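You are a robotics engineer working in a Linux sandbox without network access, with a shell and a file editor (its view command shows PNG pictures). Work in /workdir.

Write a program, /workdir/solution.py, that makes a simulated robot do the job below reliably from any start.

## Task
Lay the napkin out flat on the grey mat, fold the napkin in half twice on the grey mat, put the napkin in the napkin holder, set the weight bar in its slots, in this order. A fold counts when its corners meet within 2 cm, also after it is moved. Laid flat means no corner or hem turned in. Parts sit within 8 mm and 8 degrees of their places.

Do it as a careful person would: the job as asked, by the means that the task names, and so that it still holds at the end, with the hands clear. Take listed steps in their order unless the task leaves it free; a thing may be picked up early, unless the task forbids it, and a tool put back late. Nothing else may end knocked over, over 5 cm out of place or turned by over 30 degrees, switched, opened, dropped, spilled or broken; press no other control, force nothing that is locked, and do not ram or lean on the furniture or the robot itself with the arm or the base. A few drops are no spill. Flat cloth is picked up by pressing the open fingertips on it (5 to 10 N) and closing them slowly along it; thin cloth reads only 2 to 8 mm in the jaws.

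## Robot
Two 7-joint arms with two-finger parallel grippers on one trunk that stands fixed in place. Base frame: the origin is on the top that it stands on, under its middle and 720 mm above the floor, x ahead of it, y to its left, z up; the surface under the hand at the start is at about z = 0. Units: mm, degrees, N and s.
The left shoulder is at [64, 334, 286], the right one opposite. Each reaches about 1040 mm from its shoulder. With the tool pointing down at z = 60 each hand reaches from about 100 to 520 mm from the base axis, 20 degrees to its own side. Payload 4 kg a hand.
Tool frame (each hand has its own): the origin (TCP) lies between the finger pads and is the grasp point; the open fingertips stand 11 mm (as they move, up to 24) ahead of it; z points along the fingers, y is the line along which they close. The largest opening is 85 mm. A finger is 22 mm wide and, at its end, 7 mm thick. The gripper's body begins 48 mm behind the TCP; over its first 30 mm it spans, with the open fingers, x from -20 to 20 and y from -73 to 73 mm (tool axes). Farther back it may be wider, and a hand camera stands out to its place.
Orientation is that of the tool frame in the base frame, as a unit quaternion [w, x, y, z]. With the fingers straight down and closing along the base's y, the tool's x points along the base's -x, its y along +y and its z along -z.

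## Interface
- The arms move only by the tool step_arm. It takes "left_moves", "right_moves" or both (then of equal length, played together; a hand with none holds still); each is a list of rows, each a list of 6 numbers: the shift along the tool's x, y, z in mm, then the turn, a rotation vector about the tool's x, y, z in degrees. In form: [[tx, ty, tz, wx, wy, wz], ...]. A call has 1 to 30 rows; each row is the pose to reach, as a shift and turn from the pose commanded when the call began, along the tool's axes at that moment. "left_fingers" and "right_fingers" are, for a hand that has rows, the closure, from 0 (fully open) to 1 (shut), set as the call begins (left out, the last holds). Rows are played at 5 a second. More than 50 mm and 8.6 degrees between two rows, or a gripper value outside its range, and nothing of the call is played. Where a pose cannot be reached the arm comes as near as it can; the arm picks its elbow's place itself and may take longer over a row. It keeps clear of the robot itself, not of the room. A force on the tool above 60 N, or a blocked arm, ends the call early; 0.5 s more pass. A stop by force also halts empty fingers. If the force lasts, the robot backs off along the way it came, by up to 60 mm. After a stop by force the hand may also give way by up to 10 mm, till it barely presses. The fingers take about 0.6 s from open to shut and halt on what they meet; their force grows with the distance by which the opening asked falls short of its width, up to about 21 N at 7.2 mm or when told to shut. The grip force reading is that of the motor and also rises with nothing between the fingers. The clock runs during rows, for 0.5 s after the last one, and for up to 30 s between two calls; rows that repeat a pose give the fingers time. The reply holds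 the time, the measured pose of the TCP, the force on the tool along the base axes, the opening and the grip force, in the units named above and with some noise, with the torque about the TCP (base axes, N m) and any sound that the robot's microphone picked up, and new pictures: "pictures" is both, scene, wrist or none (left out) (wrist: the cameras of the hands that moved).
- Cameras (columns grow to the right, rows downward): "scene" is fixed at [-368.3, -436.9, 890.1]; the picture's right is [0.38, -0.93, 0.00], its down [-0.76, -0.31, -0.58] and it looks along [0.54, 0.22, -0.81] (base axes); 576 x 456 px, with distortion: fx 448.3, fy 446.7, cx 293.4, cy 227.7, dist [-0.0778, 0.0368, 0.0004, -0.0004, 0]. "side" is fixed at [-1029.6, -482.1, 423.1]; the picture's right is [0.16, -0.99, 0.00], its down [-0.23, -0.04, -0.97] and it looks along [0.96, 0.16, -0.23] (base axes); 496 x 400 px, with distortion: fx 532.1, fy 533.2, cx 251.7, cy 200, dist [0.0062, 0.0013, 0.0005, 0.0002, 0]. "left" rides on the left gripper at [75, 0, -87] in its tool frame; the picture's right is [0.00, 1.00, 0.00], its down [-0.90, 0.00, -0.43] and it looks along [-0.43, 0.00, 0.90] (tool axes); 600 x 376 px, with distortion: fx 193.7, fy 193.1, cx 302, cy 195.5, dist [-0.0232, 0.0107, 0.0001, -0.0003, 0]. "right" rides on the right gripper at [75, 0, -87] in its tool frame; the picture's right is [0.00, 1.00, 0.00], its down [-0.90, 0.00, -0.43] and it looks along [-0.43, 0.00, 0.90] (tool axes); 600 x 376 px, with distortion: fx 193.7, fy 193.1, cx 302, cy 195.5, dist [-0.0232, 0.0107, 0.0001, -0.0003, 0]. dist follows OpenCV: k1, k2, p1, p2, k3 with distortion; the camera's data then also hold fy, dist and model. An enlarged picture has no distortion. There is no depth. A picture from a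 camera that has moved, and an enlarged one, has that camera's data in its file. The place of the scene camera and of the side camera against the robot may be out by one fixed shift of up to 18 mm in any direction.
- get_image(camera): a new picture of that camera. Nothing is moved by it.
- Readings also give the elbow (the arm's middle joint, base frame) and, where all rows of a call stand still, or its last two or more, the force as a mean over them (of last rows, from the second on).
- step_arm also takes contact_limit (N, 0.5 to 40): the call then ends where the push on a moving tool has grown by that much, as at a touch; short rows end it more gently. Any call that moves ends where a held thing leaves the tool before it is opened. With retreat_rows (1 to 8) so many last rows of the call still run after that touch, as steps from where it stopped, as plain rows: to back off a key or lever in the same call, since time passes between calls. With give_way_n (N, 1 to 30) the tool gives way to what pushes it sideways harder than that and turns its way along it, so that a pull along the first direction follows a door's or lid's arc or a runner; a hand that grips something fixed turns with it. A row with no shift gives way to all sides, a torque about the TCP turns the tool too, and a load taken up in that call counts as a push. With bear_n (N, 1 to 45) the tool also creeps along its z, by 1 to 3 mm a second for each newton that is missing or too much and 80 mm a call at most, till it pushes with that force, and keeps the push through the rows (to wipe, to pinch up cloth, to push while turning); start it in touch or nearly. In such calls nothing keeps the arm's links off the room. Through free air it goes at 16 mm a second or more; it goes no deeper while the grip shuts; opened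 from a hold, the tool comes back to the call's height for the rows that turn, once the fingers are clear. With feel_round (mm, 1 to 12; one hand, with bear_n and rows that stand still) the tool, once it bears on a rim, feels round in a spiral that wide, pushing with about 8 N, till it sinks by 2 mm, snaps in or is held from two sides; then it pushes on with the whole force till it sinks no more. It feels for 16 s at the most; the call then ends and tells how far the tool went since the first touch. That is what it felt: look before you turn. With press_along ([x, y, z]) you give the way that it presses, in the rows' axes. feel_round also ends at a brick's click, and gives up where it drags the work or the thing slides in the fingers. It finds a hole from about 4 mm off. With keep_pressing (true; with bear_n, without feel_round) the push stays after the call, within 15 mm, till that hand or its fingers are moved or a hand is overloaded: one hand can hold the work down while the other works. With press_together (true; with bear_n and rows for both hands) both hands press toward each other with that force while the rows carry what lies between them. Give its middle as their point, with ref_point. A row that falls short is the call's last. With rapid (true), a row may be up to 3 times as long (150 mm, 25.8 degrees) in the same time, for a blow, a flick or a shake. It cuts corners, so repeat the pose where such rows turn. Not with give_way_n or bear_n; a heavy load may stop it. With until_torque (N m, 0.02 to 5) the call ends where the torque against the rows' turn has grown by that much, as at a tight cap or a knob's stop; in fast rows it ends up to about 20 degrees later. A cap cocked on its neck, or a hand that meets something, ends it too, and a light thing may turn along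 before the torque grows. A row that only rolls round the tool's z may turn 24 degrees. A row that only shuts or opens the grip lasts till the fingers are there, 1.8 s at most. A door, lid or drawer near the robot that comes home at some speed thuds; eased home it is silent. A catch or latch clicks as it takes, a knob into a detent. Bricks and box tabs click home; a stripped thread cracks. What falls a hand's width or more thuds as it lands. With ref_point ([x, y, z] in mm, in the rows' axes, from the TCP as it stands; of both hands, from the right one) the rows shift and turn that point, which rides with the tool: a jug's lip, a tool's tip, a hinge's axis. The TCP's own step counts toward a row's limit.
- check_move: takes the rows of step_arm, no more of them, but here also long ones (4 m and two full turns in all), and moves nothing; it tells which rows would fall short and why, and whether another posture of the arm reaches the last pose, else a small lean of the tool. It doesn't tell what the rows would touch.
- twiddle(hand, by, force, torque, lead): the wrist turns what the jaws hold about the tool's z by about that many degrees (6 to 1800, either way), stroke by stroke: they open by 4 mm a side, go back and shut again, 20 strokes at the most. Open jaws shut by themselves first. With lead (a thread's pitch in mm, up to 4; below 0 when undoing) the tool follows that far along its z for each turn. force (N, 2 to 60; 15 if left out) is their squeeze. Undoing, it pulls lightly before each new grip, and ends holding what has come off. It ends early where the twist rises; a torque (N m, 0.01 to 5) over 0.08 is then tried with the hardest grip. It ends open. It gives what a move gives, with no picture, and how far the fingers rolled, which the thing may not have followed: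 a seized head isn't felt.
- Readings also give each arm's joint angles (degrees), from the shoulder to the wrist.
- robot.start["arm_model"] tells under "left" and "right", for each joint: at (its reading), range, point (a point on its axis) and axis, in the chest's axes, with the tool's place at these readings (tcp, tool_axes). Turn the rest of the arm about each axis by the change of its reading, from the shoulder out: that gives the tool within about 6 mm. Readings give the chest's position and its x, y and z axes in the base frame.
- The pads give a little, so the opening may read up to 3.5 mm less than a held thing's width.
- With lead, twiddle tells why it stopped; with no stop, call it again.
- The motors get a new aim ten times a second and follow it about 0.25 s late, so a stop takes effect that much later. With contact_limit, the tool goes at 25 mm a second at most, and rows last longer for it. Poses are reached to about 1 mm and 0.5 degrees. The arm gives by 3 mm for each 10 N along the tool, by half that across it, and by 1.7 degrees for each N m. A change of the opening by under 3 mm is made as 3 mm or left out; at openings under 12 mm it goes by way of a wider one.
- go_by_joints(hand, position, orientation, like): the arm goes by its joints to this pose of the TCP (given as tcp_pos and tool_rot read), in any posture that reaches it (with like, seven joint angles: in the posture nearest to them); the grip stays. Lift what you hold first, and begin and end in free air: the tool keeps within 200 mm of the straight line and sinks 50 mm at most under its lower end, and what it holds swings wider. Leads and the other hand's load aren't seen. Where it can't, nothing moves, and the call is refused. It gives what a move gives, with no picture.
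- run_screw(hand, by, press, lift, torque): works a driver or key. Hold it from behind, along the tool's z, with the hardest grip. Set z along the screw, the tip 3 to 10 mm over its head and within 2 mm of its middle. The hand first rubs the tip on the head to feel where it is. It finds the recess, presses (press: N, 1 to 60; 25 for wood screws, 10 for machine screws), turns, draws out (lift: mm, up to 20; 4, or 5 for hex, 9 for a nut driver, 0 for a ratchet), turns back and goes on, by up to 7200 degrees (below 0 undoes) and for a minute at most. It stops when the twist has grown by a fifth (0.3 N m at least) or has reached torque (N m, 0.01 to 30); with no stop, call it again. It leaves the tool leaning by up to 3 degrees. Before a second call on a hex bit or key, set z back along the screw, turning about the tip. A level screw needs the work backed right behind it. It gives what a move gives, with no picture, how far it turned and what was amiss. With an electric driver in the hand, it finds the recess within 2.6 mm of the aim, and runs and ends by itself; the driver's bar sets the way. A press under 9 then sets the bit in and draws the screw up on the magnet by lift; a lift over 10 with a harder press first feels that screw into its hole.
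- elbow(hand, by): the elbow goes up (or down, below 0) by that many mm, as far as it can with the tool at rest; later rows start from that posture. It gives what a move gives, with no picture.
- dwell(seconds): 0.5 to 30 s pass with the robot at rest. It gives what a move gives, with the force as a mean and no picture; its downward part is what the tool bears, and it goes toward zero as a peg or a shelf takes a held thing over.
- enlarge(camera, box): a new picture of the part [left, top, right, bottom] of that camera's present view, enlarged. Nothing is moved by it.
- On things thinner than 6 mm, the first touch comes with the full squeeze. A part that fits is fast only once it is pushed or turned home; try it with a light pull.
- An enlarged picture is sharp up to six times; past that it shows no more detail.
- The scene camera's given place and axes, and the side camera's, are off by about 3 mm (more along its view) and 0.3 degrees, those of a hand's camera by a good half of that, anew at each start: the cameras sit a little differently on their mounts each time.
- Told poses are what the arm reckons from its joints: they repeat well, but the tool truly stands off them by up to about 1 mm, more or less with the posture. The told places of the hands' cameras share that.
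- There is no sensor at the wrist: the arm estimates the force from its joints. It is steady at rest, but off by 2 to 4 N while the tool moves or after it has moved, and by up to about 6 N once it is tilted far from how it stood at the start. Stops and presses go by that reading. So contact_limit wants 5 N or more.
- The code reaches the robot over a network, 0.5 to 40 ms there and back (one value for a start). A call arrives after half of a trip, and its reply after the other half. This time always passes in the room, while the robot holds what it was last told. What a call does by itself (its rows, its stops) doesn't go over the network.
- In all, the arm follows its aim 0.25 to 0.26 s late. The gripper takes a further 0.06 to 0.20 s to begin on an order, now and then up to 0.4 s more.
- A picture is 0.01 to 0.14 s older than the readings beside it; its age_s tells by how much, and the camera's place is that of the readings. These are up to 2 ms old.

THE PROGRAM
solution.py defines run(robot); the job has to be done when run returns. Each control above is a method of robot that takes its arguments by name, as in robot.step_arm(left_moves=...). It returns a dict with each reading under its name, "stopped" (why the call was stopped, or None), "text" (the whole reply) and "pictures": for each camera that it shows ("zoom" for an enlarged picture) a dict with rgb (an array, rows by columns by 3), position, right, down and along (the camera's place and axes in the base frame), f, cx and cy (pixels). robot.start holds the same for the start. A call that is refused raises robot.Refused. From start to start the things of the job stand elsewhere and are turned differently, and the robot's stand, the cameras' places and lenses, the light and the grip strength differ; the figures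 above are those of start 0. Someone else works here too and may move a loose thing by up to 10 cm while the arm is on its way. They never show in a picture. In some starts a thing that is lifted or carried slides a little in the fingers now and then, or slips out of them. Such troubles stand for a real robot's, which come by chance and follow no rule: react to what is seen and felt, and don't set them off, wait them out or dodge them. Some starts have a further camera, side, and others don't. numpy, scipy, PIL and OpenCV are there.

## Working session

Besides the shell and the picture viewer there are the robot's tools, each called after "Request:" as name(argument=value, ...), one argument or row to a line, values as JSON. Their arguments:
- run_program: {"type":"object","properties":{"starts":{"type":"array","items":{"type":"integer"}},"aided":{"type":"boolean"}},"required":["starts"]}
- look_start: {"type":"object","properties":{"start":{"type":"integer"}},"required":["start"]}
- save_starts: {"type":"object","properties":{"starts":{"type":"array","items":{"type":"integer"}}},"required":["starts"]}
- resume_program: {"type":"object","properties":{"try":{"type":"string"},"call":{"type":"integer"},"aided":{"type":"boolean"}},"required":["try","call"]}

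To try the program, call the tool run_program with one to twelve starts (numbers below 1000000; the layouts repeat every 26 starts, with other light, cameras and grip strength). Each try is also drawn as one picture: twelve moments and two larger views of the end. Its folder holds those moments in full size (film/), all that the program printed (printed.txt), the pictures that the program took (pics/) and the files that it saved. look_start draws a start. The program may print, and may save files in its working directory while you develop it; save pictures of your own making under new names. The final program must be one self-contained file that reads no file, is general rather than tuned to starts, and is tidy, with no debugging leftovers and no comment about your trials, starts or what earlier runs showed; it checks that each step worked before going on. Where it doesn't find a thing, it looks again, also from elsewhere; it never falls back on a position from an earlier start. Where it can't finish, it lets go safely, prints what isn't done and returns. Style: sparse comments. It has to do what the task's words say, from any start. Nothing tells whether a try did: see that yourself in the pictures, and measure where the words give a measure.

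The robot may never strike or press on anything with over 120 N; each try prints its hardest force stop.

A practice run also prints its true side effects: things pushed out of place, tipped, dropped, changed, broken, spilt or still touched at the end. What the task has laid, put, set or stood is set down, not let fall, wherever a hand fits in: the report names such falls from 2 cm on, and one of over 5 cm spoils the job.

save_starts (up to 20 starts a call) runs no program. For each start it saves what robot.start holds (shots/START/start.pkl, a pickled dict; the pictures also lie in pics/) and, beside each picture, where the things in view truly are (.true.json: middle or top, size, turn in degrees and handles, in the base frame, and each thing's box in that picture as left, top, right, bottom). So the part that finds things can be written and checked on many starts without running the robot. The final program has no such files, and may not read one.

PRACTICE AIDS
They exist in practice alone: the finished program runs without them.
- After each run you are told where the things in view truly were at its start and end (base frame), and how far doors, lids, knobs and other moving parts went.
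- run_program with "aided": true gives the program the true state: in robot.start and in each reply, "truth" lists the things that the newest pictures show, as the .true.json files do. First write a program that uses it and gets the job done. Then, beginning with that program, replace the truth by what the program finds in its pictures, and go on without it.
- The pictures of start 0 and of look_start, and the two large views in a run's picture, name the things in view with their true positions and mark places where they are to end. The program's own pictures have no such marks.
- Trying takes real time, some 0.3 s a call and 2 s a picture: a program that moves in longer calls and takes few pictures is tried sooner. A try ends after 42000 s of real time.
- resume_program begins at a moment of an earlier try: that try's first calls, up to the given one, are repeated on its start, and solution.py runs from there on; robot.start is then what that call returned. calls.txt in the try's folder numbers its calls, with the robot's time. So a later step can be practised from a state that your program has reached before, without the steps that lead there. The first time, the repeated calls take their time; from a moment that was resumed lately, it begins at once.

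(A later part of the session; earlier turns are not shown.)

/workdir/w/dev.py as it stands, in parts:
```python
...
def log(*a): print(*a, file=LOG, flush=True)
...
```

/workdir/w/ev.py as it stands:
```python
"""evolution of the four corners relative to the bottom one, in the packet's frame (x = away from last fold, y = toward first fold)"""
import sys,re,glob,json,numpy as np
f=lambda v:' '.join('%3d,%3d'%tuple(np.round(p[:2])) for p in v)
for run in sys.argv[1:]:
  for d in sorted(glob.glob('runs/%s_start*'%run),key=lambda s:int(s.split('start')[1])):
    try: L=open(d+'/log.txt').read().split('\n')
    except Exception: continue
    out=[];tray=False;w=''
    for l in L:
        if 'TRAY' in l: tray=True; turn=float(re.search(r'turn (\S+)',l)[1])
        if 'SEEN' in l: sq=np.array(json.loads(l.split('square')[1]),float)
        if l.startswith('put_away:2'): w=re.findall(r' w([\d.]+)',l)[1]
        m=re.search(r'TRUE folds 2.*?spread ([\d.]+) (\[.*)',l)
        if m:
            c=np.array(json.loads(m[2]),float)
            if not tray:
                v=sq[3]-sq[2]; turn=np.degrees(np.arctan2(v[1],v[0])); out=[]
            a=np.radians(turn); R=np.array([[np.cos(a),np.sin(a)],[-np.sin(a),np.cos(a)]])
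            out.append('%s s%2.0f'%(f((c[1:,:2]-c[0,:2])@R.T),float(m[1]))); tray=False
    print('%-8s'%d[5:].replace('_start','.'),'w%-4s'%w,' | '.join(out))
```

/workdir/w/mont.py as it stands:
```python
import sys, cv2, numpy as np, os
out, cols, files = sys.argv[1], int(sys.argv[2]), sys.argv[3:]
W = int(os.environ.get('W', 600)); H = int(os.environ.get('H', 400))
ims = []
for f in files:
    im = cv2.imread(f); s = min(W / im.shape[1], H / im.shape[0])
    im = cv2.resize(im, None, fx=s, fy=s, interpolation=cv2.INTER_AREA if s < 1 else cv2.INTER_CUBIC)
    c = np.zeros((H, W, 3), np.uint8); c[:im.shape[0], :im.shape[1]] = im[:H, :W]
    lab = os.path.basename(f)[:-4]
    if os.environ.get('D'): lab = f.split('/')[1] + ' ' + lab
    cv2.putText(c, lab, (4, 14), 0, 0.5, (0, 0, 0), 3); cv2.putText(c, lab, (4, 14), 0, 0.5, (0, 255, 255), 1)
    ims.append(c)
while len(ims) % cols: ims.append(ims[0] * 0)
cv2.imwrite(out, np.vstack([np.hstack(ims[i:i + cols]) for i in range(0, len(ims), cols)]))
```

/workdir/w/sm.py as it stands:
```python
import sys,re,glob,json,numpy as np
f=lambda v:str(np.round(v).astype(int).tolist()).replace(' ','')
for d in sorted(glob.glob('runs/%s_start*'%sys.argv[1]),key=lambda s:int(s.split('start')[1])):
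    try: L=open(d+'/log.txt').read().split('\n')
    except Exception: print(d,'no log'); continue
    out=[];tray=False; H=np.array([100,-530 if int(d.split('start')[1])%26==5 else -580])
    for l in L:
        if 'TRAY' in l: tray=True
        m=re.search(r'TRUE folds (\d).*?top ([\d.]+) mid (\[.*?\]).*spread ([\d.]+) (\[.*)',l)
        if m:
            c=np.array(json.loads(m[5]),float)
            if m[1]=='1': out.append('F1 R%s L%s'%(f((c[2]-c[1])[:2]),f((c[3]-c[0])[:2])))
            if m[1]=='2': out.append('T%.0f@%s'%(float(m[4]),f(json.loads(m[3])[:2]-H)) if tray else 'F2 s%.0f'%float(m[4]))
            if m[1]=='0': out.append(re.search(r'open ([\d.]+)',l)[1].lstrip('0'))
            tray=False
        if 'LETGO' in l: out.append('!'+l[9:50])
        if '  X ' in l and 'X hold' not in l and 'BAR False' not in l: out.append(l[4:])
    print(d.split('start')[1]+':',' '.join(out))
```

Request:
run_program(
  starts=[240,241,242,243,244,245,246,247,248,249,250,251],
  aided=true,
)

```text
start 240: the program ran to its end; ended at 395 s after 190 calls; force stops 0; side effects: none; picture: runs/240_start240/film.png
truly, at the start (base frame, mm): napkin middle [223.0, -140.0, 10.0], its own corners [[77.0, 4.0, 1.0], [87.0, -268.0, 1.0], [228.0, -286.0, 1.0], [293.0, 24.0, 1.0]], 55% lying open; grey mat top [182.0, -180.0, 0.0], turned -90.0 degrees; napkin holder top [100.0, -580.0, 4.0], turned -90.0 degrees; weight bar middle [298.0, -495.0, 17.0], turned -94.0 degrees; napkin holder middle [100.0, -580.0, 21.0], turned -90.0 degrees
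truly, at the end (base frame, mm): napkin middle [100.0, -586.0, 8.0], its own corners [[180.0, -676.0, 5.0], [182.0, -686.0, 7.0], [191.0, -685.0, 5.0], [178.0, -678.0, 5.0]], 27% lying open; grey mat top [182.0, -180.0, 0.0], turned -90.0 degrees; napkin holder top [100.0, -580.0, 4.0], turned -90.0 degrees; weight bar middle [100.0, -581.0, 35.0], turned -90.0 degrees; napkin holder middle [100.0, -580.0, 21.0], turned -90.0 degrees

start 241: the program ran to its end; ended at 359 s after 186 calls; force stops 0; side effects: none; picture: runs/240_start241/film.png
truly, at the start (base frame, mm): napkin middle [267.0, -108.0, 11.0], its own corners [[80.0, -24.0, 1.0], [197.0, -272.0, 1.0], [341.0, -230.0, 4.0], [317.0, 104.0, 4.0]], 58% lying open; grey mat top [182.0, -180.0, 0.0], turned -90.0 degrees; napkin holder top [100.0, -580.0, 4.0], turned -90.0 degrees; weight bar middle [271.0, -450.0, 17.0], turned -79.0 degrees
truly, at the end (base frame, mm): napkin middle [103.0, -583.0, 8.0], its own corners [[188.0, -672.0, 5.0], [179.0, -678.0, 11.0], [191.0, -677.0, 11.0], [189.0, -679.0, 5.0]], 26% lying open; grey mat top [182.0, -180.0, 0.0], turned -90.0 degrees; napkin holder top [100.0, -580.0, 4.0], turned -90.0 degrees; weight bar middle [101.0, -582.0, 35.0], turned -90.0 degrees; napkin holder middle [100.0, -580.0, 21.0], turned -90.0 degrees

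start 242: the program ran to its end; ended at 350 s after 176 calls; force stops 0; side effects: none; picture: runs/240_start242/film.png
truly, at the start (base frame, mm): napkin middle [208.0, -118.0, 11.0], its own corners [[108.0, 52.0, 1.0], [57.0, -217.0, 1.0], [187.0, -249.0, 6.0], [298.0, 14.0, 1.0]], 52% lying open; grey mat top [182.0, -180.0, 0.0], turned -90.0 degrees; napkin holder top [100.0, -580.0, 4.0], turned -90.0 degrees; weight bar middle [275.0, -477.0, 17.0], turned -91.0 degrees; napkin holder middle [100.0, -580.0, 21.0], turned -90.0 degrees
truly, at the end (base frame, mm): napkin middle [106.0, -577.0, 8.0], its own corners [[193.0, -664.0, 5.0], [192.0, -667.0, 9.0], [207.0, -664.0, 9.0], [195.0, -667.0, 6.0]], 27% lying open; grey mat top [182.0, -180.0, 0.0], turned -90.0 degrees; napkin holder top [100.0, -580.0, 4.0], turned -90.0 degrees; weight bar middle [101.0, -581.0, 35.0], turned -90.0 degrees; napkin holder middle [100.0, -580.0, 21.0], turned -90.0 degrees

start 243: the program ran to its end; ended at 345 s after 171 calls; force stops 0; side effects: none; picture: runs/240_start243/film.png
truly, at the start (base frame, mm): napkin middle [263.0, -126.0, 12.0], its own corners [[169.0, 49.0, 1.0], [106.0, -214.0, 1.0], [229.0, -245.0, 19.0], [394.0, 11.0, 32.0]], 51% lying open; grey mat top [182.0, -180.0, 0.0], turned -90.0 degrees; napkin holder top [100.0, -580.0, 4.0], turned -90.0 degrees; weight bar middle [274.0, -534.0, 17.0], turned -89.0 degrees; napkin holder middle [100.0, -580.0, 21.0], turned -90.0 degrees
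truly, at the end (base frame, mm): napkin middle [104.0, -575.0, 8.0], its own corners [[193.0, -661.0, 5.0], [187.0, -664.0, 12.0], [197.0, -663.0, 11.0], [200.0, -667.0, 5.0]], 27% lying open; grey mat top [182.0, -180.0, 0.0], turned -90.0 degrees; napkin holder top [100.0, -580.0, 4.0], turned -90.0 degrees; weight bar middle [100.0, -579.0, 35.0], turned -90.0 degrees; napkin holder middle [100.0, -580.0, 21.0], turned -90.0 degrees

start 244: the program ran to its end; ended at 359 s after 175 calls; force stops 0; side effects: none; picture: runs/240_start244/film.png
truly, at the start (base frame, mm): napkin middle [213.0, -107.0, 10.0], its own corners [[58.0, 20.0, 1.0], [100.0, -248.0, 1.0], [217.0, -226.0, 25.0], [264.0, 46.0, 2.0]], 54% lying open; grey mat top [182.0, -180.0, 0.0], turned -90.0 degrees; napkin holder top [100.0, -580.0, 4.0], turned -90.0 degrees; weight bar middle [275.0, -670.0, 17.0], turned 80.0 degrees; napkin holder middle [100.0, -580.0, 21.0], turned -90.0 degrees
truly, at the end (base frame, mm): napkin middle [101.0, -585.0, 8.0], its own corners [[191.0, -672.0, 5.0], [184.0, -673.0, 11.0], [194.0, -670.0, 12.0], [192.0, -679.0, 5.0]], 27% lying open; grey mat top [182.0, -180.0, 0.0], turned -90.0 degrees; napkin holder top [100.0, -580.0, 4.0], turned -90.0 degrees; weight bar middle [101.0, -582.0, 35.0], turned 90.0 degrees; napkin holder middle [100.0, -580.0, 21.0], turned -90.0 degrees

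start 245: the program ran to its end; ended at 376 s after 188 calls; force stops 0; side effects: none; picture: runs/240_start245/film.png
truly, at the start (base frame, mm): napkin middle [199.0, -152.0, 10.0], its own corners [[139.0, 38.0, 1.0], [30.0, -213.0, 1.0], [144.0, -271.0, 18.0], [402.0, -52.0, 21.0]], 54% lying open; grey mat top [182.0, -180.0, 0.0], turned -90.0 degrees; napkin holder top [100.0, -580.0, 4.0], turned -90.0 degrees; weight bar middle [298.0, -572.0, 17.0], turned -77.0 degrees; napkin holder middle [100.0, -580.0, 21.0], turned -90.0 degrees
truly, at the end (base frame, mm): napkin middle [96.0, -580.0, 8.0], its own corners [[185.0, -665.0, 5.0], [181.0, -670.0, 11.0], [187.0, -667.0, 10.0], [188.0, -670.0, 5.0]], 25% lying open; grey mat top [182.0, -180.0, 0.0], turned -90.0 degrees; napkin holder top [100.0, -580.0, 4.0], turned -90.0 degrees; weight bar middle [99.0, -580.0, 35.0], turned -90.0 degrees; napkin holder middle [100.0, -580.0, 21.0], turned -90.0 degrees

start 246: the program ran to its end; ended at 377 s after 182 calls; force stops 0; side effects: none; picture: runs/240_start246/film.png
truly, at the start (base frame, mm): napkin middle [193.0, -150.0, 11.0], its own corners [[129.0, 37.0, 1.0], [25.0, -216.0, 1.0], [153.0, -303.0, 2.0], [294.0, -48.0, 3.0]], 53% lying open; grey mat top [182.0, -180.0, 0.0], turned -90.0 degrees; napkin holder top [100.0, -580.0, 4.0], turned -90.0 degrees; weight bar middle [278.0, -510.0, 17.0], turned 93.0 degrees; napkin holder middle [100.0, -580.0, 21.0], turned -90.0 degrees
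truly, at the end (base frame, mm): napkin middle [101.0, -581.0, 8.0], its own corners [[191.0, -671.0, 5.0], [183.0, -672.0, 10.0], [193.0, -670.0, 10.0], [190.0, -676.0, 5.0]], 25% lying open; grey mat top [182.0, -180.0, 0.0], turned -90.0 degrees; napkin holder top [100.0, -580.0, 4.0], turned -90.0 degrees; weight bar middle [101.0, -579.0, 35.0], turned 90.0 degrees; napkin holder middle [100.0, -580.0, 21.0], turned -90.0 degrees

start 247: the program ran to its end; ended at 365 s after 179 calls; force stops 0; side effects: none; picture: runs/240_start247/film.png
truly, at the start (base frame, mm): napkin middle [233.0, -118.0, 10.0], its own corners [[52.0, -37.0, 1.0], [171.0, -284.0, 1.0], [328.0, -260.0, 4.0], [222.0, 45.0, 1.0]], 53% lying open; grey mat top [182.0, -180.0, 0.0], turned -90.0 degrees; napkin holder top [100.0, -580.0, 4.0], turned -90.0 degrees; weight bar middle [298.0, -532.0, 17.0], turned -82.0 degrees; napkin holder middle [100.0, -580.0, 21.0], turned -90.0 degrees
truly, at the end (base frame, mm): napkin middle [101.0, -577.0, 8.0], its own corners [[190.0, -667.0, 5.0], [181.0, -669.0, 10.0], [191.0, -664.0, 12.0], [189.0, -671.0, 5.0]], 26% lying open; grey mat top [182.0, -180.0, 0.0], turned -90.0 degrees; napkin holder top [100.0, -580.0, 4.0], turned -90.0 degrees; weight bar middle [99.0, -580.0, 35.0], turned -90.0 degrees; napkin holder middle [100.0, -580.0, 21.0], turned -90.0 degrees

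start 248: the program ran to its end; ended at 345 s after 167 calls; force stops 0; side effects: none; picture: runs/240_start248/film.png
truly, at the start (base frame, mm): napkin middle [218.0, -121.0, 11.0], its own corners [[155.0, 64.0, 1.0], [55.0, -190.0, 1.0], [170.0, -231.0, 19.0], [315.0, -20.0, 4.0]], 52% lying open; grey mat top [182.0, -180.0, 0.0], turned -90.0 degrees; napkin holder top [100.0, -580.0, 4.0], turned -90.0 degrees; weight bar middle [280.0, -570.0, 17.0], turned -98.0 degrees
truly, at the end (base frame, mm): napkin middle [105.0, -578.0, 8.0], its own corners [[186.0, -670.0, 5.0], [184.0, -672.0, 8.0], [200.0, -671.0, 7.0], [188.0, -676.0, 6.0]], 27% lying open; grey mat top [182.0, -180.0, 0.0], turned -90.0 degrees; napkin holder top [100.0, -580.0, 4.0], turned -90.0 degrees; weight bar middle [100.0, -578.0, 35.0], turned -90.0 degrees; napkin holder middle [100.0, -580.0, 21.0], turned -90.0 degrees

start 249: the program ran to its end; ended at 438 s after 231 calls; force stops 0; side effects: none; picture: runs/240_start249/film.png
truly, at the start (base frame, mm): napkin middle [253.0, -35.0, 11.0], its own corners [[91.0, 86.0, 1.0], [154.0, -182.0, 1.0], [311.0, -185.0, 3.0], [283.0, 127.0, 2.0]], 54% lying open; grey mat top [182.0, -180.0, 0.0], turned -90.0 degrees; napkin holder top [100.0, -580.0, 4.0], turned -90.0 degrees; weight bar middle [294.0, -616.0, 17.0], turned -77.0 degrees
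truly, at the end (base frame, mm): napkin middle [100.0, -582.0, 9.0], its own corners [[185.0, -671.0, 5.0], [178.0, -679.0, 10.0], [191.0, -673.0, 11.0], [186.0, -677.0, 5.0]], 26% lying open; grey mat top [182.0, -180.0, 0.0], turned -90.0 degrees; napkin holder top [100.0, -580.0, 4.0], turned -90.0 degrees; weight bar middle [101.0, -581.0, 35.0], turned -90.0 degrees; napkin holder middle [100.0, -580.0, 21.0], turned -90.0 degrees

start 250: the program ran to its end; ended at 398 s after 212 calls; force stops 0; side effects: none; picture: runs/240_start250/film.png
truly, at the start (base frame, mm): napkin middle [270.0, -94.0, 10.0], its own corners [[187.0, 85.0, 1.0], [112.0, -180.0, 1.0], [231.0, -221.0, 9.0], [381.0, 42.0, 1.0]], 54% lying open; grey mat top [182.0, -180.0, 0.0], turned -90.0 degrees; napkin holder top [100.0, -580.0, 4.0], turned -90.0 degrees; weight bar middle [282.0, -525.0, 17.0], turned 96.0 degrees; napkin holder middle [100.0, -580.0, 21.0], turned -90.0 degrees
truly, at the end (base frame, mm): napkin middle [102.0, -582.0, 8.0], its own corners [[175.0, -682.0, 5.0], [183.0, -673.0, 12.0], [195.0, -672.0, 9.0], [166.0, -666.0, 6.0]], 28% lying open; grey mat top [182.0, -180.0, 0.0], turned -90.0 degrees; napkin holder top [100.0, -580.0, 4.0], turned -90.0 degrees; weight bar middle [100.0, -581.0, 35.0], turned 90.0 degrees; napkin holder middle [100.0, -580.0, 21.0], turned -90.0 degrees

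start 251: the program ran to its end; ended at 350 s after 179 calls; force stops 0; side effects: none; picture: runs/240_start251/film.png
truly, at the start (base frame, mm): napkin middle [255.0, -62.0, 9.0], its own corners [[172.0, 120.0, 8.0], [97.0, -141.0, 1.0], [232.0, -210.0, 8.0], [345.0, 53.0, 9.0]], 54% lying open; grey mat top [182.0, -180.0, 0.0], turned -90.0 degrees; napkin holder top [100.0, -580.0, 4.0], turned -90.0 degrees; weight bar middle [300.0, -514.0, 17.0], turned -86.0 degrees; napkin holder middle [100.0, -580.0, 21.0], turned -90.0 degrees
truly, at the end (base frame, mm): napkin middle [103.0, -579.0, 8.0], its own corners [[184.0, -670.0, 5.0], [180.0, -676.0, 8.0], [192.0, -677.0, 7.0], [185.0, -678.0, 6.0]], 27% lying open; grey mat top [182.0, -180.0, 0.0], turned -90.0 degrees; napkin holder top [100.0, -580.0, 4.0], turned -90.0 degrees; weight bar middle [99.0, -581.0, 35.0], turned -90.0 degrees; napkin holder middle [100.0, -580.0, 21.0], turned -90.0 degrees
```

```bash
cd /workdir && python3 w/ev.py 240; python3 w/sm.py 240 | cut -c1-170; grep -E "SEEN|TRUE|drag|LETGO|TEXT| U | P |settle|pinch:|put_away|second_fold" runs/240_start250/log.txt | tail -32 | cut -c1-220 | sed 's/ r[0-9]* / /; s/  */ /g; s/E\[[^|]*|/|/'; ls runs/240_start250 | tail -12
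```

```text
240.240  w2.3   14, -7  19, -9   3, -3 s21 | -10,-11   4,-10  -2, -2 s15 |   3,-10  12, -8  -2, -2 s15
240.241  w2.4   -4, -1  -1, -5   1, -5 s 9 | -30, -1  -6, -1   0, -5 s31 |  -9, -6   3, -5   1, -7 s12
240.242  w2.3   -1, -1   3,  0   3, -4 s 9 | -23,  1  -4,  3   0, -3 s24 |  -1, -3  14,  0   2, -3 s15
240.243  w2.7   -5, -3   1, -2   4, -5 s14 | -24, -3  -6, -1   1, -6 s26 |  -6, -3   4, -2   7, -6 s15
240.244  w2.5    1,  2   5, -4   1, -5 s 9 | -22,  7  -4,  5   0, -5 s25 | -12, -2  -1,  3   1, -6 s15 |  -7, -1   3,  2   1, -6 s11
240.245  w2.3    3, -4   6, -2   4, -4 s11 | -30, -6  -1,  0   3, -5 s33 |  -4, -5   2, -2   3, -5 s 9
240.246  w2.3   -2,  2   3,  3   3, -4 s10 | -21,  1  -5,  3  -1, -5 s22 |  -7, -1   2,  1   0, -5 s10
240.247  w2.3   -4,  9  -1,  3   1, -4 s16 | -20,  9  -5,  6  -2, -3 s23 | -11,  0  -2,  4  -1, -4 s12 |  -9, -2   1,  3  -1, -4 s11
240.248  w2.9    4, -4  11, -4   3, -4 s12 | -17,  0  -1,  2   1, -5 s20 |  -2, -2  14,  0   2, -6 s16
240.249  w2.3    4, -1   9, -4   1, -5 s11 | -27,  2   0,  3   0, -5 s28 | -10, -9   4,  0   2, -6 s17 |  -6, -9   6,  0   2, -6 s15
240.250  w2.4   11,  2  19,  2  -9, 18 s33 | -12,  8   6, 12 -10, 14 s20 |   7,  9  19, 11 -10, 15 s30
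240.251  w2.8    3, -6   8, -8   1, -7 s12 | -17,  2  -2,  0   0, -7 s20 |  -4, -6   8, -6   2, -8 s12
240: .55 .55 draw .75 near 1.0 .98 .98 lay 29s [[10,-7],[10,-3]] F1 R[10,8] L[3,5] F2 s21 T15@[-5,-6] T15@[0,-6] !the weight bar is not in the fingers BAR True [100.0,-58
241: .58 !the weight bar is not in the fingers .58 .58 draw .88 near 1.0 .99 .98 lay 8s [[14,-2],[15,-2]] F1 R[9,7] L[3,4] F2 s9 T31@[-5,-2] T12@[3,-3] BAR True [101.0,-5
242: .52 .52 draw .77 near 1.0 .97 .97 lay 8s [[13,-5],[14,0]] F1 R[7,7] L[2,3] F2 s9 T24@[-4,3] T15@[6,3] BAR True [101.0,-581.0,35.0] -90.0 0
243: .51 .51 draw .76 near 1.0 .98 .98 lay 9s [[12,-3],[14,0]] F1 R[9,6] L[3,6] F2 s14 T26@[-4,6] T15@[4,5] BAR True [100.0,-579.0,35.0] -90.0 0
244: .54 .54 draw .73 near 1.0 .98 .98 lay 9s [[13,-4],[13,-4]] F1 R[12,8] L[4,6] F2 s9 T25@[-6,-3] T15@[-1,-4] T11@[1,-5] BAR True [101.0,-582.0,35.0] 90.0 0
245: .54 .54 draw .82 near 1.0 .98 .97 lay 8s [[13,-10],[10,1]] F1 R[8,7] L[4,6] F2 s11 T33@[-10,0] T9@[-4,0] !the fingers are empty BAR True [99.0,-580.0,35.0] -90.0 0
246: .53 .53 draw .79 near 1.0 .97 .98 lay 10s [[11,-4],[12,-1]] F1 R[9,8] L[4,6] F2 s10 T22@[-5,0] T10@[1,0] !the weight bar is not in the fingers BAR True [101.0,-579.0
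247: .53 .53 draw .8 near 1.0 .98 .99 lay 8s [[12,-4],[9,-1]] F1 R[9,6] L[3,2] F2 s16 T23@[-4,6] T12@[-1,4] T11@[1,3] BAR True [99.0,-580.0,35.0] -90.0 0
248: .52 .52 draw .76 near 1.0 .98 .97 lay 8s [[6,-4],[10,-2]] F1 R[9,5] L[2,4] F2 s12 T20@[-2,3] T16@[5,2] BAR True [100.0,-578.0,35.0] -90.0 0
249: .54 !the weight bar is not in the fingers .54 !the fingers are empty .54 !the fingers are empty .54 !the fingers are empty .54 .54 draw .82 near 1.0 .98 .98 lay 8s [
250: .54 !the weight bar is not in the fingers .54 !the fingers are empty .54 .54 draw .8 near 1.0 .97 .99 weak l !a corner of the napkin is not where it wa .99 lay 8s [[
251: .54 .54 draw .79 near 1.0 .98 .98 weak l lay 8s [[10,-4],[9,-2]] F1 R[8,6] L[6,5] F2 s12 T20@[-4,4] T12@[3,1] BAR True [99.0,-581.0,35.0] -90.0 0
 SEEN area 0.959 flat dep -6.8 corners [[80, 91], [47, -281], [410, -300], [437, 70]] len [373.0, 364.0, 371.0, 358.0] sides [381.0, 369.0, 379.0, 365.0] square [[74, 95], [42, -285], [411, -305], [438, 74]]
 TRUE folds 0 open 0.99 top 8.0 mid [243.0, -107.0, 1.0] d03 371 d12 370 spread 532.6 [[68,95,1],[41,-281,1],[411,-298,1],[438,74,1]]
pinch:1 t195.1 l[426,64,1] F[-1,0,9] w2.0 r[398,-287,1] F[0,1,8] w2.0 | [[83,94,1],[59,-283,1],[398,-297,1],[426,70,1]] 0.96 15.0
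 P take_corners first_fold left 1.70 2.00 6.8 2.0
 P take_corners first_fold right 1.87 2.00 7.3 2.0
 U f0 l est-guess [1, 2] err [20, 7] stripe 39.416359856027555
 U f0 est-guess [7, -2] err [2, -2] stripe 34.169367079723685
 SEEN area 0.505 no dep -4.1 corners [[232, 62], [232, -311], [414, -299], [406, 67]] len [374.0, 183.0, 366.0, 174.0] sides [379.0, 180.0, 381.0, 168.0] square [[234, 64], [233, -315], [413, -308], [402, 73]]
 TRUE folds 1 open 0.53 top 17.0 mid [320.0, -118.0, 2.0] d03 18 d12 6 spread 375.1 [[403,72,1],[406,-302,2],[412,-303,1],[386,66,2]]
pinch:1 t233.7 l[239,-266,1] F[-1,2,7] w2.0 r[309,-362,59] F[1,2,1] w64.5 | [[403,70,1],[398,-307,1],[403,-309,1],[388,63,2]] 0.51 17.0
 P take_short_hem second_fold left -2.92 -3.00 6.6 2.0
second_fold:10 t261.1 l[234,-142,153] F[1,0,1] w2.0 r[380,-141,154] F[0,1,0] w2.0 | [[401,65,1],[402,-141,177],[399,-140,183],[387,58,2]] 0.3 184.0
second_fold:2 t262.0 l[234,-102,152] F[0,0,0] w2.0 r[379,-100,152] F[1,0,0] w2.0 | [[401,65,1],[401,-98,174],[398,-97,180],[387,58,2]] 0.28 182.0
second_fold:11 t264.8 l[231,23,25] F[-1,1,0] w2.0 r[378,26,11] F[-1,1,3] w2.0 | [[401,67,1],[400,38,32],[397,41,36],[380,55,2]] 0.25 52.0
second_fold:1 t266.0 l[232,23,25] F[-1,1,0] w24.0 r[379,26,19] F[1,1,0] w24.0 | [[401,67,1],[382,31,47],[382,32,48],[380,55,2]] 0.25 55.0
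second_fold:9 t268.4 l[231,72,80] F[-1,2,0] w24.0 r[377,77,80] F[1,2,0] w24.0 | [[401,67,1],[398,78,5],[397,86,1],[384,56,2]] 0.28 20.0
second_fold:7 t270.4 l[231,72,80] F[-1,2,0] w24.0 r[470,-200,171] F[0,4,-1] w24.0 | [[401,67,1],[398,78,5],[397,86,1],[384,56,2]] 0.28 20.0
 SEEN area 0.264 no dep -5.1 corners [[221, 84], [221, -107], [420, -104], [398, 82]] len [190.0, 200.0, 187.0, 177.0] sides [189.0, 209.0, 189.0, 185.0] square [[216, 83], [213, -106], [423, -103], [402, 85]]
 TRUE folds 2 open 0.28 top 20.0 mid [313.0, -15.0, 4.0] d03 20 d12 9 spread 32.7 [[401,67,1],[398,78,5],[397,86,1],[384,56,2]]
put_away:12 t286.6 l[380,-10,396] F[0,1,0] w85.1 r[381,-401,199] F[0,2,0] w0.0 | [[401,67,1],[398,78,5],[397,86,1],[384,56,2]] 0.28 20.0
pinch:1 t296.0 l[380,-10,396] F[0,1,0] w85.1 r[319,-90,1] F[0,-1,8] w2.9 | [[401,67,1],[396,65,10],[393,83,7],[384,56,2]] 0.26 50.0
 P next_step run right -9.53 -10.00 7.7 2.9
put_away:23 t301.2 l[380,-10,396] F[0,1,0] w85.1 r[398,-650,30] F[1,3,-1] w2.4 | [[481,-495,1],[475,-506,10],[471,-487,7],[465,-507,2]] 0.24 71.0
put_away:27 t307.2 l[380,-10,396] F[0,1,0] w85.1 r[22,-579,28] F[2,0,0] w2.4 | [[175,-682,5],[163,-673,18],[182,-670,15],[166,-667,6]] 0.25 73.0
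put_away:1 t309.0 l[380,-10,396] F[0,1,0] w85.1 r[22,-579,28] F[2,0,0] w38.5 | [[175,-682,5],[163,-673,18],[182,-670,16],[166,-667,6]] 0.28 26.0
put_away:3 t312.0 l[380,-10,396] F[0,1,0] w85.1 r[81,-679,149] F[0,2,0] w38.5 | [[175,-682,5],[163,-673,18],[182,-670,16],[166,-667,6]] 0.28 26.0
 TRUE folds 2 open 0.28 top 26.0 mid [95.0, -581.0, 8.0] d03 18 d12 19 spread 19.8 [[175,-682,5],[163,-673,18],[182,-670,16],[166,-667,6]]
 U f3 est-guess [2, -7] err [-3, 0] stripe 34.169367079723685
drag:5 t324.6 l[380,-10,396] F[0,1,0] w85.1 r[157,-601,6] F[-2,1,4] w0.0 | [[175,-682,5],[185,-675,12],[195,-672,9],[166,-666,6]] 0.27 34.0
drag:2 t325.5 l[380,-10,396] F[0,1,0] w85.1 r[157,-601,75] F[0,0,0] w0.0 | [[175,-682,5],[183,-673,12],[195,-672,9],[166,-666,6]] 0.28 29.0
 TRUE folds 2 open 0.28 top 29.0 mid [102.0, -582.0, 8.0] d03 18 d12 12 spread 29.8 [[175,-682,5],[183,-673,12],[195,-672,9],[166,-666,6]]
 U f3 est-guess [8, -6] err [-3, 0] stripe 34.169367079723685
s25_corner.png
s26_up.png
s27_up.png
s28_survey.png
s29_oc.png
s30_oc.png
s31_survey.png
s32_tray.png
s33_up.png
s34_tray.png
s35_up.png
solution.py
```

```bash
cd /workdir; d=runs/240_start250; ls $d | head -40 | tr '\n' ' '; D=1 W=300 H=300 python3 w/mont.py w/m0.png 4 $d/s26_up.png $d/s27_up.png $d/s28_survey.png $d/s30_oc.png $d/s31_survey.png $d/s32_tray.png $d/s33_up.png $d/s35_up.png; grep -n -E "CORNER|weak|P take_c|LETGO|pat_down|first_fold|lay" $d/log.txt | tail -48 | cut -c1-210 | sed 's/ r[0-9]* / /; s/  */ /g; s/F\[[^]]*\] //g'
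```

```text
calls.txt film film.png log.txt pics printed.txt s01_survey.png s02_letgo.png s03_survey.png s04_letgo.png s05_survey.png s06_survey.png s07_survey.png s08_corner.png s09_corner.png s10_survey.png s11_survey.png s12_survey.png s13_corner.png s14_corner.png s15_corner.png s16_letgo.png s17_survey.png s18_corner.png s19_corner.png s20_corner.png s21_corner.png s22_corner.png s23_corner.png s24_corner.png s25_corner.png s26_up.png s27_up.png s28_survey.png s29_oc.png s30_oc.png s31_survey.png s32_tray.png s33_up.png s34_tray.png 15: LETGO the weight bar is not in the fingers
33: LETGO the fingers are empty
71: CORNER [324. 117.] ([321.9, 117.7], -80, 9)
72: CORNER [ 367. -246.] ([364.0, -245.3], 9, 99)
76: P take_corners shake_out left -2.13 -2.00 7.4 2.0
77: P take_corners shake_out right -2.38 -2.00 6.1 2.0
119: CORNER [433. 67.] ([430.7, 66.9], -180, -90)
120: CORNER [ 392. -307.] ([390.9, -306.5], 83, 178)
125: P take_corners first_fold left 1.54 2.00 8.5 0.0
126: P take_corners first_fold right 1.71 2.00 7.5 2.0
127: X weak l
131: CORNER [431. 67.] None
132: LETGO a corner of the napkin is not where it was expected
149: CORNER [438. 74.] ([439.1, 72.7], 178, -91)
150: CORNER [ 411. -305.] ([409.9, -295.8], 84, -168)
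154: P take_corners first_fold left 1.70 2.00 6.8 2.0
155: P take_corners first_fold right 1.87 2.00 7.3 2.0
157:first_fold:4 t197.7 l[387,68,170] w2.0 r[387,-290,170] w2.0 | [[150,78,1],[136,-296,1],[388,-301,170],[388,75,169]] 0.68 185.0
158:lay_lower_h:8 t199.8 l[471,70,372] w2.0 r[471,-289,371] w2.0 | [[520,73,32],[526,-299,32],[471,-300,372],[471,76,372]] 0.15 387.0
159:lay_lower_h:5 t201.3 l[374,69,330] w2.0 r[375,-292,330] w2.0 | [[406,73,1],[412,-303,1],[375,-302,330],[375,75,329]] 0.11 345.0
160:lay_lower_h:12 t204.2 l[158,68,141] w2.0 r[158,-292,141] w2.0 | [[400,72,8],[405,-301,8],[158,-303,140],[158,74,140]] 0.67 154.0
161:lay_lower_h:6 t205.9 l[277,68,109] w2.0 r[278,-291,110] w2.0 | [[400,72,8],[405,-301,8],[279,-301,110],[277,75,109]] 0.51 125.0
162: CORNER [396. 76.] ([405.5, 70.8], -180, -94)
163: CORNER [ 396. -298.] ([409.4, -302.0], 93, -177)
164: X lay 8s [[4,-4],[9,-2]]
165: CORNER [396. 76.] ([405.5, 70.8], -180, -94)
166: CORNER [ 396. -298.] ([409.4, -302.0], 93, -177)
167:first_fold:4 t207.3 l[329,73,62] w2.0 r[332,-287,61] w2.0 | [[401,72,8],[405,-301,8],[333,-297,61],[329,80,61]] 0.49 78.0
168: CORNER [405. 71.] ([404.9, 71.0], 180, -93)
169: CORNER [ 409. -302.] ([406.7, -303.3], 87, -180)
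170:first_fold:3 t208.4 l[362,73,39] w2.0 r[379,-287,39] w2.0 | [[400,72,8],[405,-301,8],[379,-298,39],[362,79,38]] 0.47 55.0
171:first_fold:1 t209.6 l[362,74,40] w50.4 r[379,-288,39] w2.0 | [[402,72,1],[405,-301,8],[379,-299,39],[400,70,2]] 0.5 53.0
172:first_fold:1 t210.9 l[361,74,39] w50.4 r[379,-288,39] w50.4 | [[402,73,1],[406,-302,2],[412,-303,1],[400,70,2]] 0.53 17.0
173:pat_down:1 t211.6 l[382,70,50] w50.4 r[385,-284,50] w50.4 | [[402,73,1],[406,-302,2],[412,-303,1],[400,70,2]] 0.53 17.0
174:pat_down:1 t212.7 l[383,71,50] w0.0 r[385,-284,50] w0.0 | [[402,73,1],[406,-302,2],[412,-303,1],[400,70,2]] 0.53 17.0
175:pat_down:11 t215.4 l[383,73,30] w0.0 r[385,-284,50] w0.0 | [[402,73,1],[406,-302,2],[412,-303,1],[386,68,2]] 0.53 17.0
```

View /workdir/w/m0.png

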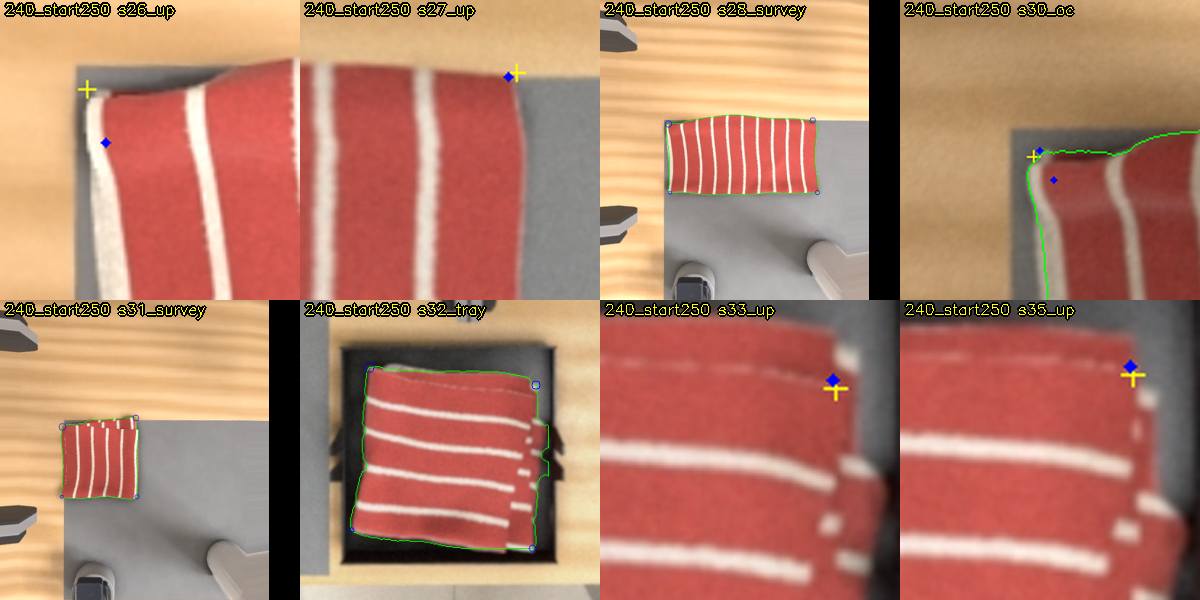

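```bash
cd /workdir && d=runs/240_start250; D=1 W=240 H=240 python3 w/mont.py w/m0.png 5 $d/s13_corner.png $d/s15_corner.png $d/s17_survey.png $d/s18_corner.png $d/s19_corner.png; sed -n '118,136p;176,182p' $d/log.txt | cut -c1-210 | sed 's/ r[0-9]* / /; s/  */ /g'; python3 - <<'E'
import glob,re
from collections import defaultdict
T=defaultdict(list)
for f in sorted(glob.glob('runs/*/log.txt')):
    n=int(f.split('/')[1].split('_')[0])
    if n not in (185,187,191,197,209,216,224,240): continue
    L=open(f).read().split('\n')
    for i,l in enumerate(L):
        if l.startswith('  P take_corners'):
            p=l.split(); both=L[i-1].startswith('  P') or L[i+1].startswith('  P')
            T[p[2],p[3],both].append((float(p[4]),float(p[6]),float(p[7]),f.split('/')[1]))
for k,v in T.items(): print(k,len(v),[x for x in v if x[2]<1.3])
E
```

```text
hover:8 t171.2 l[420,61,75] F[-1,1,0] w37.6 r[381,-299,75] F[0,0,1] w38.5 | [[55,95,1],[20,-279,1],[391,-307,1],[428,67,3]] 0.99 5.0
 CORNER [433. 67.] ([430.7, 66.9], -180, -90)
 CORNER [ 392. -307.] ([390.9, -306.5], 83, 178)
press:3 t172.4 l[418,59,2] F[0,2,0] w37.6 r[380,-297,2] F[1,1,1] w38.5 | [[55,95,1],[20,-279,1],[391,-307,1],[428,67,3]] 0.99 5.0
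press:2 t173.3 l[419,59,0] F[-1,3,8] w38.1 r[379,-298,-1] F[1,1,3] w38.5 | [[55,95,1],[20,-279,1],[391,-307,1],[428,67,1]] 0.99 5.0
press:2 t174.2 l[419,59,0] F[-1,3,8] w38.1 r[379,-298,-1] F[1,1,8] w39.2 | [[55,95,1],[20,-279,1],[391,-307,1],[428,67,1]] 0.99 5.0
pinch:1 t175.3 l[419,57,1] F[-1,1,10] w0.0 r[379,-297,1] F[-2,0,11] w2.0 | [[68,95,1],[38,-283,1],[379,-301,1],[420,60,0]] 0.96 13.0
 P take_corners first_fold left 1.54 2.00 8.5 0.0
 P take_corners first_fold right 1.71 2.00 7.5 2.0
 X weak l
gather:1 t176.8 l[419,57,1] F[-1,1,0] w38.1 r[379,-297,1] F[-1,1,8] w2.0 | [[68,95,1],[38,-283,1],[378,-301,1],[412,65,1]] 0.95 15.0
rise:1 t177.5 l[418,58,26] F[0,1,0] w38.1 r[379,-297,1] F[-1,1,8] w2.0 | [[68,95,1],[38,-283,1],[378,-301,1],[411,72,19]] 0.95 34.0
hover:2 t178.4 l[417,59,76] F[0,-2,-1] w38.1 r[379,-297,1] F[0,2,7] w2.0 | [[68,95,1],[39,-282,1],[379,-300,1],[410,75,66]] 0.92 83.0
 CORNER [431. 67.] None
 LETGO a corner of the napkin is not where it was expected
rise:1 t180.2 l[417,61,75] F[0,0,0] w38.1 r[379,-297,27] F[0,1,-2] w2.0 | [[68,95,1],[41,-281,1],[379,-301,27],[411,76,67]] 0.92 82.0
let_go:1 t181.7 l[417,61,75] F[0,1,0] w38.1 r[379,-297,27] F[0,0,-2] w50.4 | [[68,95,1],[41,-281,1],[411,-298,1],[438,74,1]] 0.99 8.0
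clear_hands:3 t182.8 l[417,61,130] F[0,0,0] w85.1 r[379,-297,130] F[1,1,-1] w85.1 | [[68,95,1],[41,-281,1],[411,-298,1],[438,74,1]] 0.99 8.0
swing right [-28.1, 15.6, -0.1, 94.3, 0.0, 70.3, -62.2] 185.6
press:2 t216.3 l[382,70,4] F[0,1,0] w0.0 r[384,-284,3] F[0,0,1] w0.0 | [[403,72,1],[406,-302,2],[414,-303,1],[386,67,1]] 0.53 17.0
press:2 t217.2 l[383,70,2] F[-1,2,9] w0.0 r[385,-285,2] F[0,2,4] w0.0 | [[403,72,1],[407,-302,1],[414,-303,2],[386,66,1]] 0.53 17.0
rise:2 t218.1 l[382,70,71] F[1,0,0] w0.0 r[384,-285,74] F[-1,1,-1] w0.0 | [[403,72,1],[406,-302,2],[412,-303,1],[386,66,2]] 0.53 17.0
hover:2 t219.0 l[390,76,110] F[0,0,-1] w85.1 r[391,-238,110] F[0,0,0] w85.1 | [[403,72,1],[406,-302,2],[412,-303,1],[386,66,2]] 0.53 17.0
 U f0 l est-guess [1, 2] err [20, 7] stripe 39.416359856027555
 U f0 est-guess [7, -2] err [2, -2] stripe 34.169367079723685
clear_hands:1 t219.7 l[390,76,130] F[1,0,0] w85.1 r[392,-238,131] F[1,2,0] w85.1 | [[403,72,1],[406,-302,2],[412,-303,1],[386,66,2]] 0.53 17.0
('shake_out', 'left', True) 101 []
('shake_out', 'right', True) 101 []
('first_fold', 'left', True) 100 [(1.86, 6.7, 0.0, '191_start151'), (1.46, 7.8, 0.0, '197_start157'), (1.78, 7.8, 0.0, '197_start157'), (1.78, 7.7, 0.0, '209_start179'), (1.62, 7.3, 0.0, '224_start221'), (1.54, 8.5, 0.0, '240_start250'), (1.62, 11.0, 0.0, '240_start251')]
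('first_fold', 'right', True) 100 []
('first_fold', 'left', False) 6 []
```

View /workdir/w/m0.png

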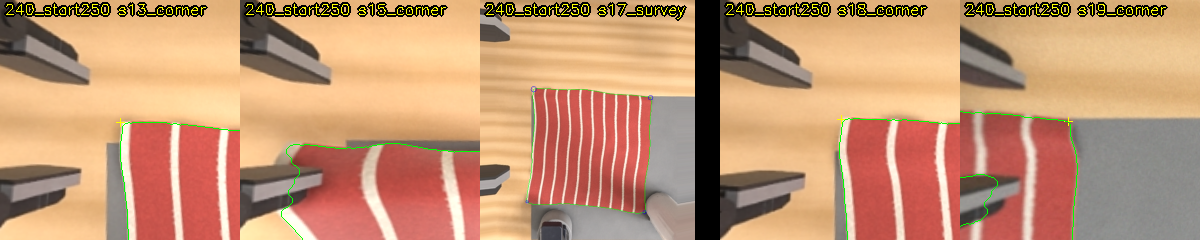

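```bash
cd /workdir && python3 - <<'E'
import glob,re,numpy as np
from collections import defaultdict
T=defaultdict(list)
for f in sorted(glob.glob('runs/*/log.txt')):
    n=int(f.split('/')[1].split('_')[0])
    if n not in (185,187,191,197,209,216,224,240): continue
    L=open(f).read().split('\n')
    for i,l in enumerate(L):
        if l.startswith('  P take_corners'):
            p=l.split(); both=L[i-1].startswith('  P') or L[i+1].startswith('  P')
            pr=[x for x in L[i-4:i] if x.startswith('press')][-1]
            import json
            tip=json.loads(re.search(r' %s(\[.*?\])'%p[3][0],pr)[1]); c=np.array(json.loads(re.search(r'\| (\[\[.*?\]\])',pr)[1])); c=c[np.argmin(np.linalg.norm(c-tip,axis=1))]
            T[p[2],p[3],both].append((float(p[4]),float(p[6]),float(p[7]),*(c-tip)[:2],tip[0]))
for k,v in T.items():
    v=np.array(v); print(k,len(v),'tilt',np.percentile(abs(v[:,0]),(0,10,50,90,100)).round(2),'w',np.percentile(v[:,2],(0,10,50,90,100)).round(1),'off',v[:,3:].mean(0).round(1),v[:,3:].std(0).round(1))
v=np.array(T['first_fold','left',True]); print(v[v[:,2]<1.3])
E
```

```text
('shake_out', 'left', True) 101 tilt [1.54 1.63 1.8  2.04 2.27] w [1.4 1.9 2.  2.1 2.2] off [-15.6   7.  348. ] [ 1.8  2.2 28.1]
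('shake_out', 'right', True) 101 tilt [1.47 1.69 1.86 2.11 2.38] w [1.4 1.6 2.  2.1 2.2] off [-12.3  -9.6 386.4] [ 1.9  2.1 22.7]
('first_fold', 'left', True) 100 tilt [1.46 1.62 1.7  1.86 2.19] w [0.  1.5 2.  2.1 2.2] off [ 12.2   6.8 417.5] [1.8 2.1 2.9]
('first_fold', 'right', True) 100 tilt [1.47 1.54 1.71 1.94 2.19] w [1.4 1.6 1.9 2.1 2.2] off [ 11.7  -8.8 388.6] [1.5 1.7 6. ]
('first_fold', 'left', False) 6 tilt [1.88 1.88 2.06 2.15 2.19] w [1.5 1.7 1.9 2.  2. ] off [ 12.5   8.  426.5] [1.3 4.2 4. ]
[[  1.86   6.7    0.     9.     6.   420.  ]
 [  1.46   7.8    0.     9.     7.   420.  ]
 [  1.78   7.8    0.     8.     9.   415.  ]
 [  1.78   7.7    0.     9.     7.   419.  ]
 [  1.62   7.3    0.     9.     6.   420.  ]
 [  1.54   8.5    0.     9.     8.   419.  ]
 [  1.62  11.     0.    10.     7.   418.  ]]
```

```bash
cd /workdir && cat > w/pc.py <<'E'
import glob,re,json,sys,numpy as np
from collections import defaultdict
T=defaultdict(list)
for f in sorted(glob.glob('runs/*/log.txt')):
    n=f.split('/')[1].split('_')[0]
    if n not in sys.argv[1:]: continue
    L=open(f).read().split('\n')
    for i,l in enumerate(L):
        if l.startswith('  P take_corners'):
            p=l.split(); both=L[i-1].startswith('  P') or L[i+1].startswith('  P')
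            pr=[x for x in L[i-4:i] if x.startswith('press')][-1]
            tip=json.loads(re.search(r' %s(\[.*?\])'%p[3][0],pr)[1]); c=np.array(json.loads(re.search(r'\| (\[\[.*?\]\])',pr)[1])); c=c[np.argmin(np.linalg.norm(c-tip,axis=1))]
            res=np.nan
            if p[2]=='first_fold':
                t=[x for x in L[i:i+50] if 'TRUE folds 1' in x]
                if t: cc=np.array(json.loads(t[0].split()[-1])); res=(cc[3]-cc[0])[0] if p[3]=='left' else (cc[2]-cc[1])[0]
            if both: T[p[2],p[3]].append((abs((c-tip)[0]),float(p[7]),res))
for k,v in T.items():
    v=np.array(v); print(k)
    for o in np.unique(v[:,0]):
        s=v[v[:,0]==o]; print('   %d n%d empty %d thin %d meanw %.2f res %s'%(o,len(s),(s[:,1]<1.3).sum(),((s[:,1]>=1.3)&(s[:,1]<1.7)).sum(),s[:,1].mean(), '' if np.isnan(s[:,2]).all() else '%.1f+-%.1f'%(np.nanmean(s[:,2]),np.nanstd(s[:,2]))))
E
python3 w/pc.py 185 187 191 197 209 216 224 240
```

```text
('shake_out', 'left')
   11 n1 empty 0 thin 0 meanw 2.00 res 
   12 n5 empty 0 thin 0 meanw 2.08 res 
   13 n8 empty 0 thin 0 meanw 1.99 res 
   14 n13 empty 0 thin 0 meanw 2.01 res 
   15 n17 empty 0 thin 0 meanw 2.01 res 
   16 n24 empty 0 thin 1 meanw 1.97 res 
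   17 n16 empty 0 thin 1 meanw 1.94 res 
   18 n14 empty 0 thin 0 meanw 2.01 res 
   19 n2 empty 0 thin 0 meanw 2.00 res 
   20 n1 empty 0 thin 0 meanw 1.90 res 
('shake_out', 'right')
   6 n1 empty 0 thin 0 meanw 1.90 res 
   9 n8 empty 0 thin 1 meanw 1.96 res 
   10 n11 empty 0 thin 2 meanw 1.89 res 
   11 n11 empty 0 thin 2 meanw 1.89 res 
   12 n17 empty 0 thin 0 meanw 1.98 res 
   13 n26 empty 0 thin 3 meanw 1.95 res 
   14 n17 empty 0 thin 3 meanw 1.95 res 
   15 n6 empty 0 thin 2 meanw 1.78 res 
   16 n3 empty 0 thin 0 meanw 1.93 res 
   17 n1 empty 0 thin 0 meanw 1.90 res 
('first_fold', 'left')
   8 n1 empty 1 thin 0 meanw 0.00 res 7.0+-0.0
   9 n7 empty 5 thin 1 meanw 0.47 res 4.7+-1.2
   10 n7 empty 1 thin 2 meanw 1.59 res -2.4+-11.1
   11 n20 empty 0 thin 1 meanw 1.97 res 3.5+-3.1
   12 n22 empty 0 thin 0 meanw 1.96 res 3.9+-5.2
   13 n17 empty 0 thin 3 meanw 1.95 res 3.8+-3.5
   14 n15 empty 0 thin 1 meanw 1.93 res 2.2+-4.0
   15 n9 empty 0 thin 2 meanw 1.87 res 2.9+-1.5
   16 n1 empty 0 thin 0 meanw 1.70 res 2.0+-0.0
   17 n1 empty 0 thin 0 meanw 2.00 res 1.0+-0.0
('first_fold', 'right')
   7 n1 empty 0 thin 0 meanw 1.70 res 
   8 n1 empty 0 thin 0 meanw 1.70 res 3.0+-0.0
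   9 n3 empty 0 thin 0 meanw 1.87 res 9.0+-1.0
   10 n19 empty 0 thin 4 meanw 1.86 res 8.9+-2.7
   11 n18 empty 0 thin 4 meanw 1.88 res 6.9+-4.3
   12 n27 empty 0 thin 7 meanw 1.87 res 8.6+-2.0
   13 n17 empty 0 thin 4 meanw 1.86 res 9.1+-1.9
   14 n13 empty 0 thin 2 meanw 1.92 res 7.1+-2.0
   15 n1 empty 0 thin 0 meanw 2.00 res 8.0+-0.0
```

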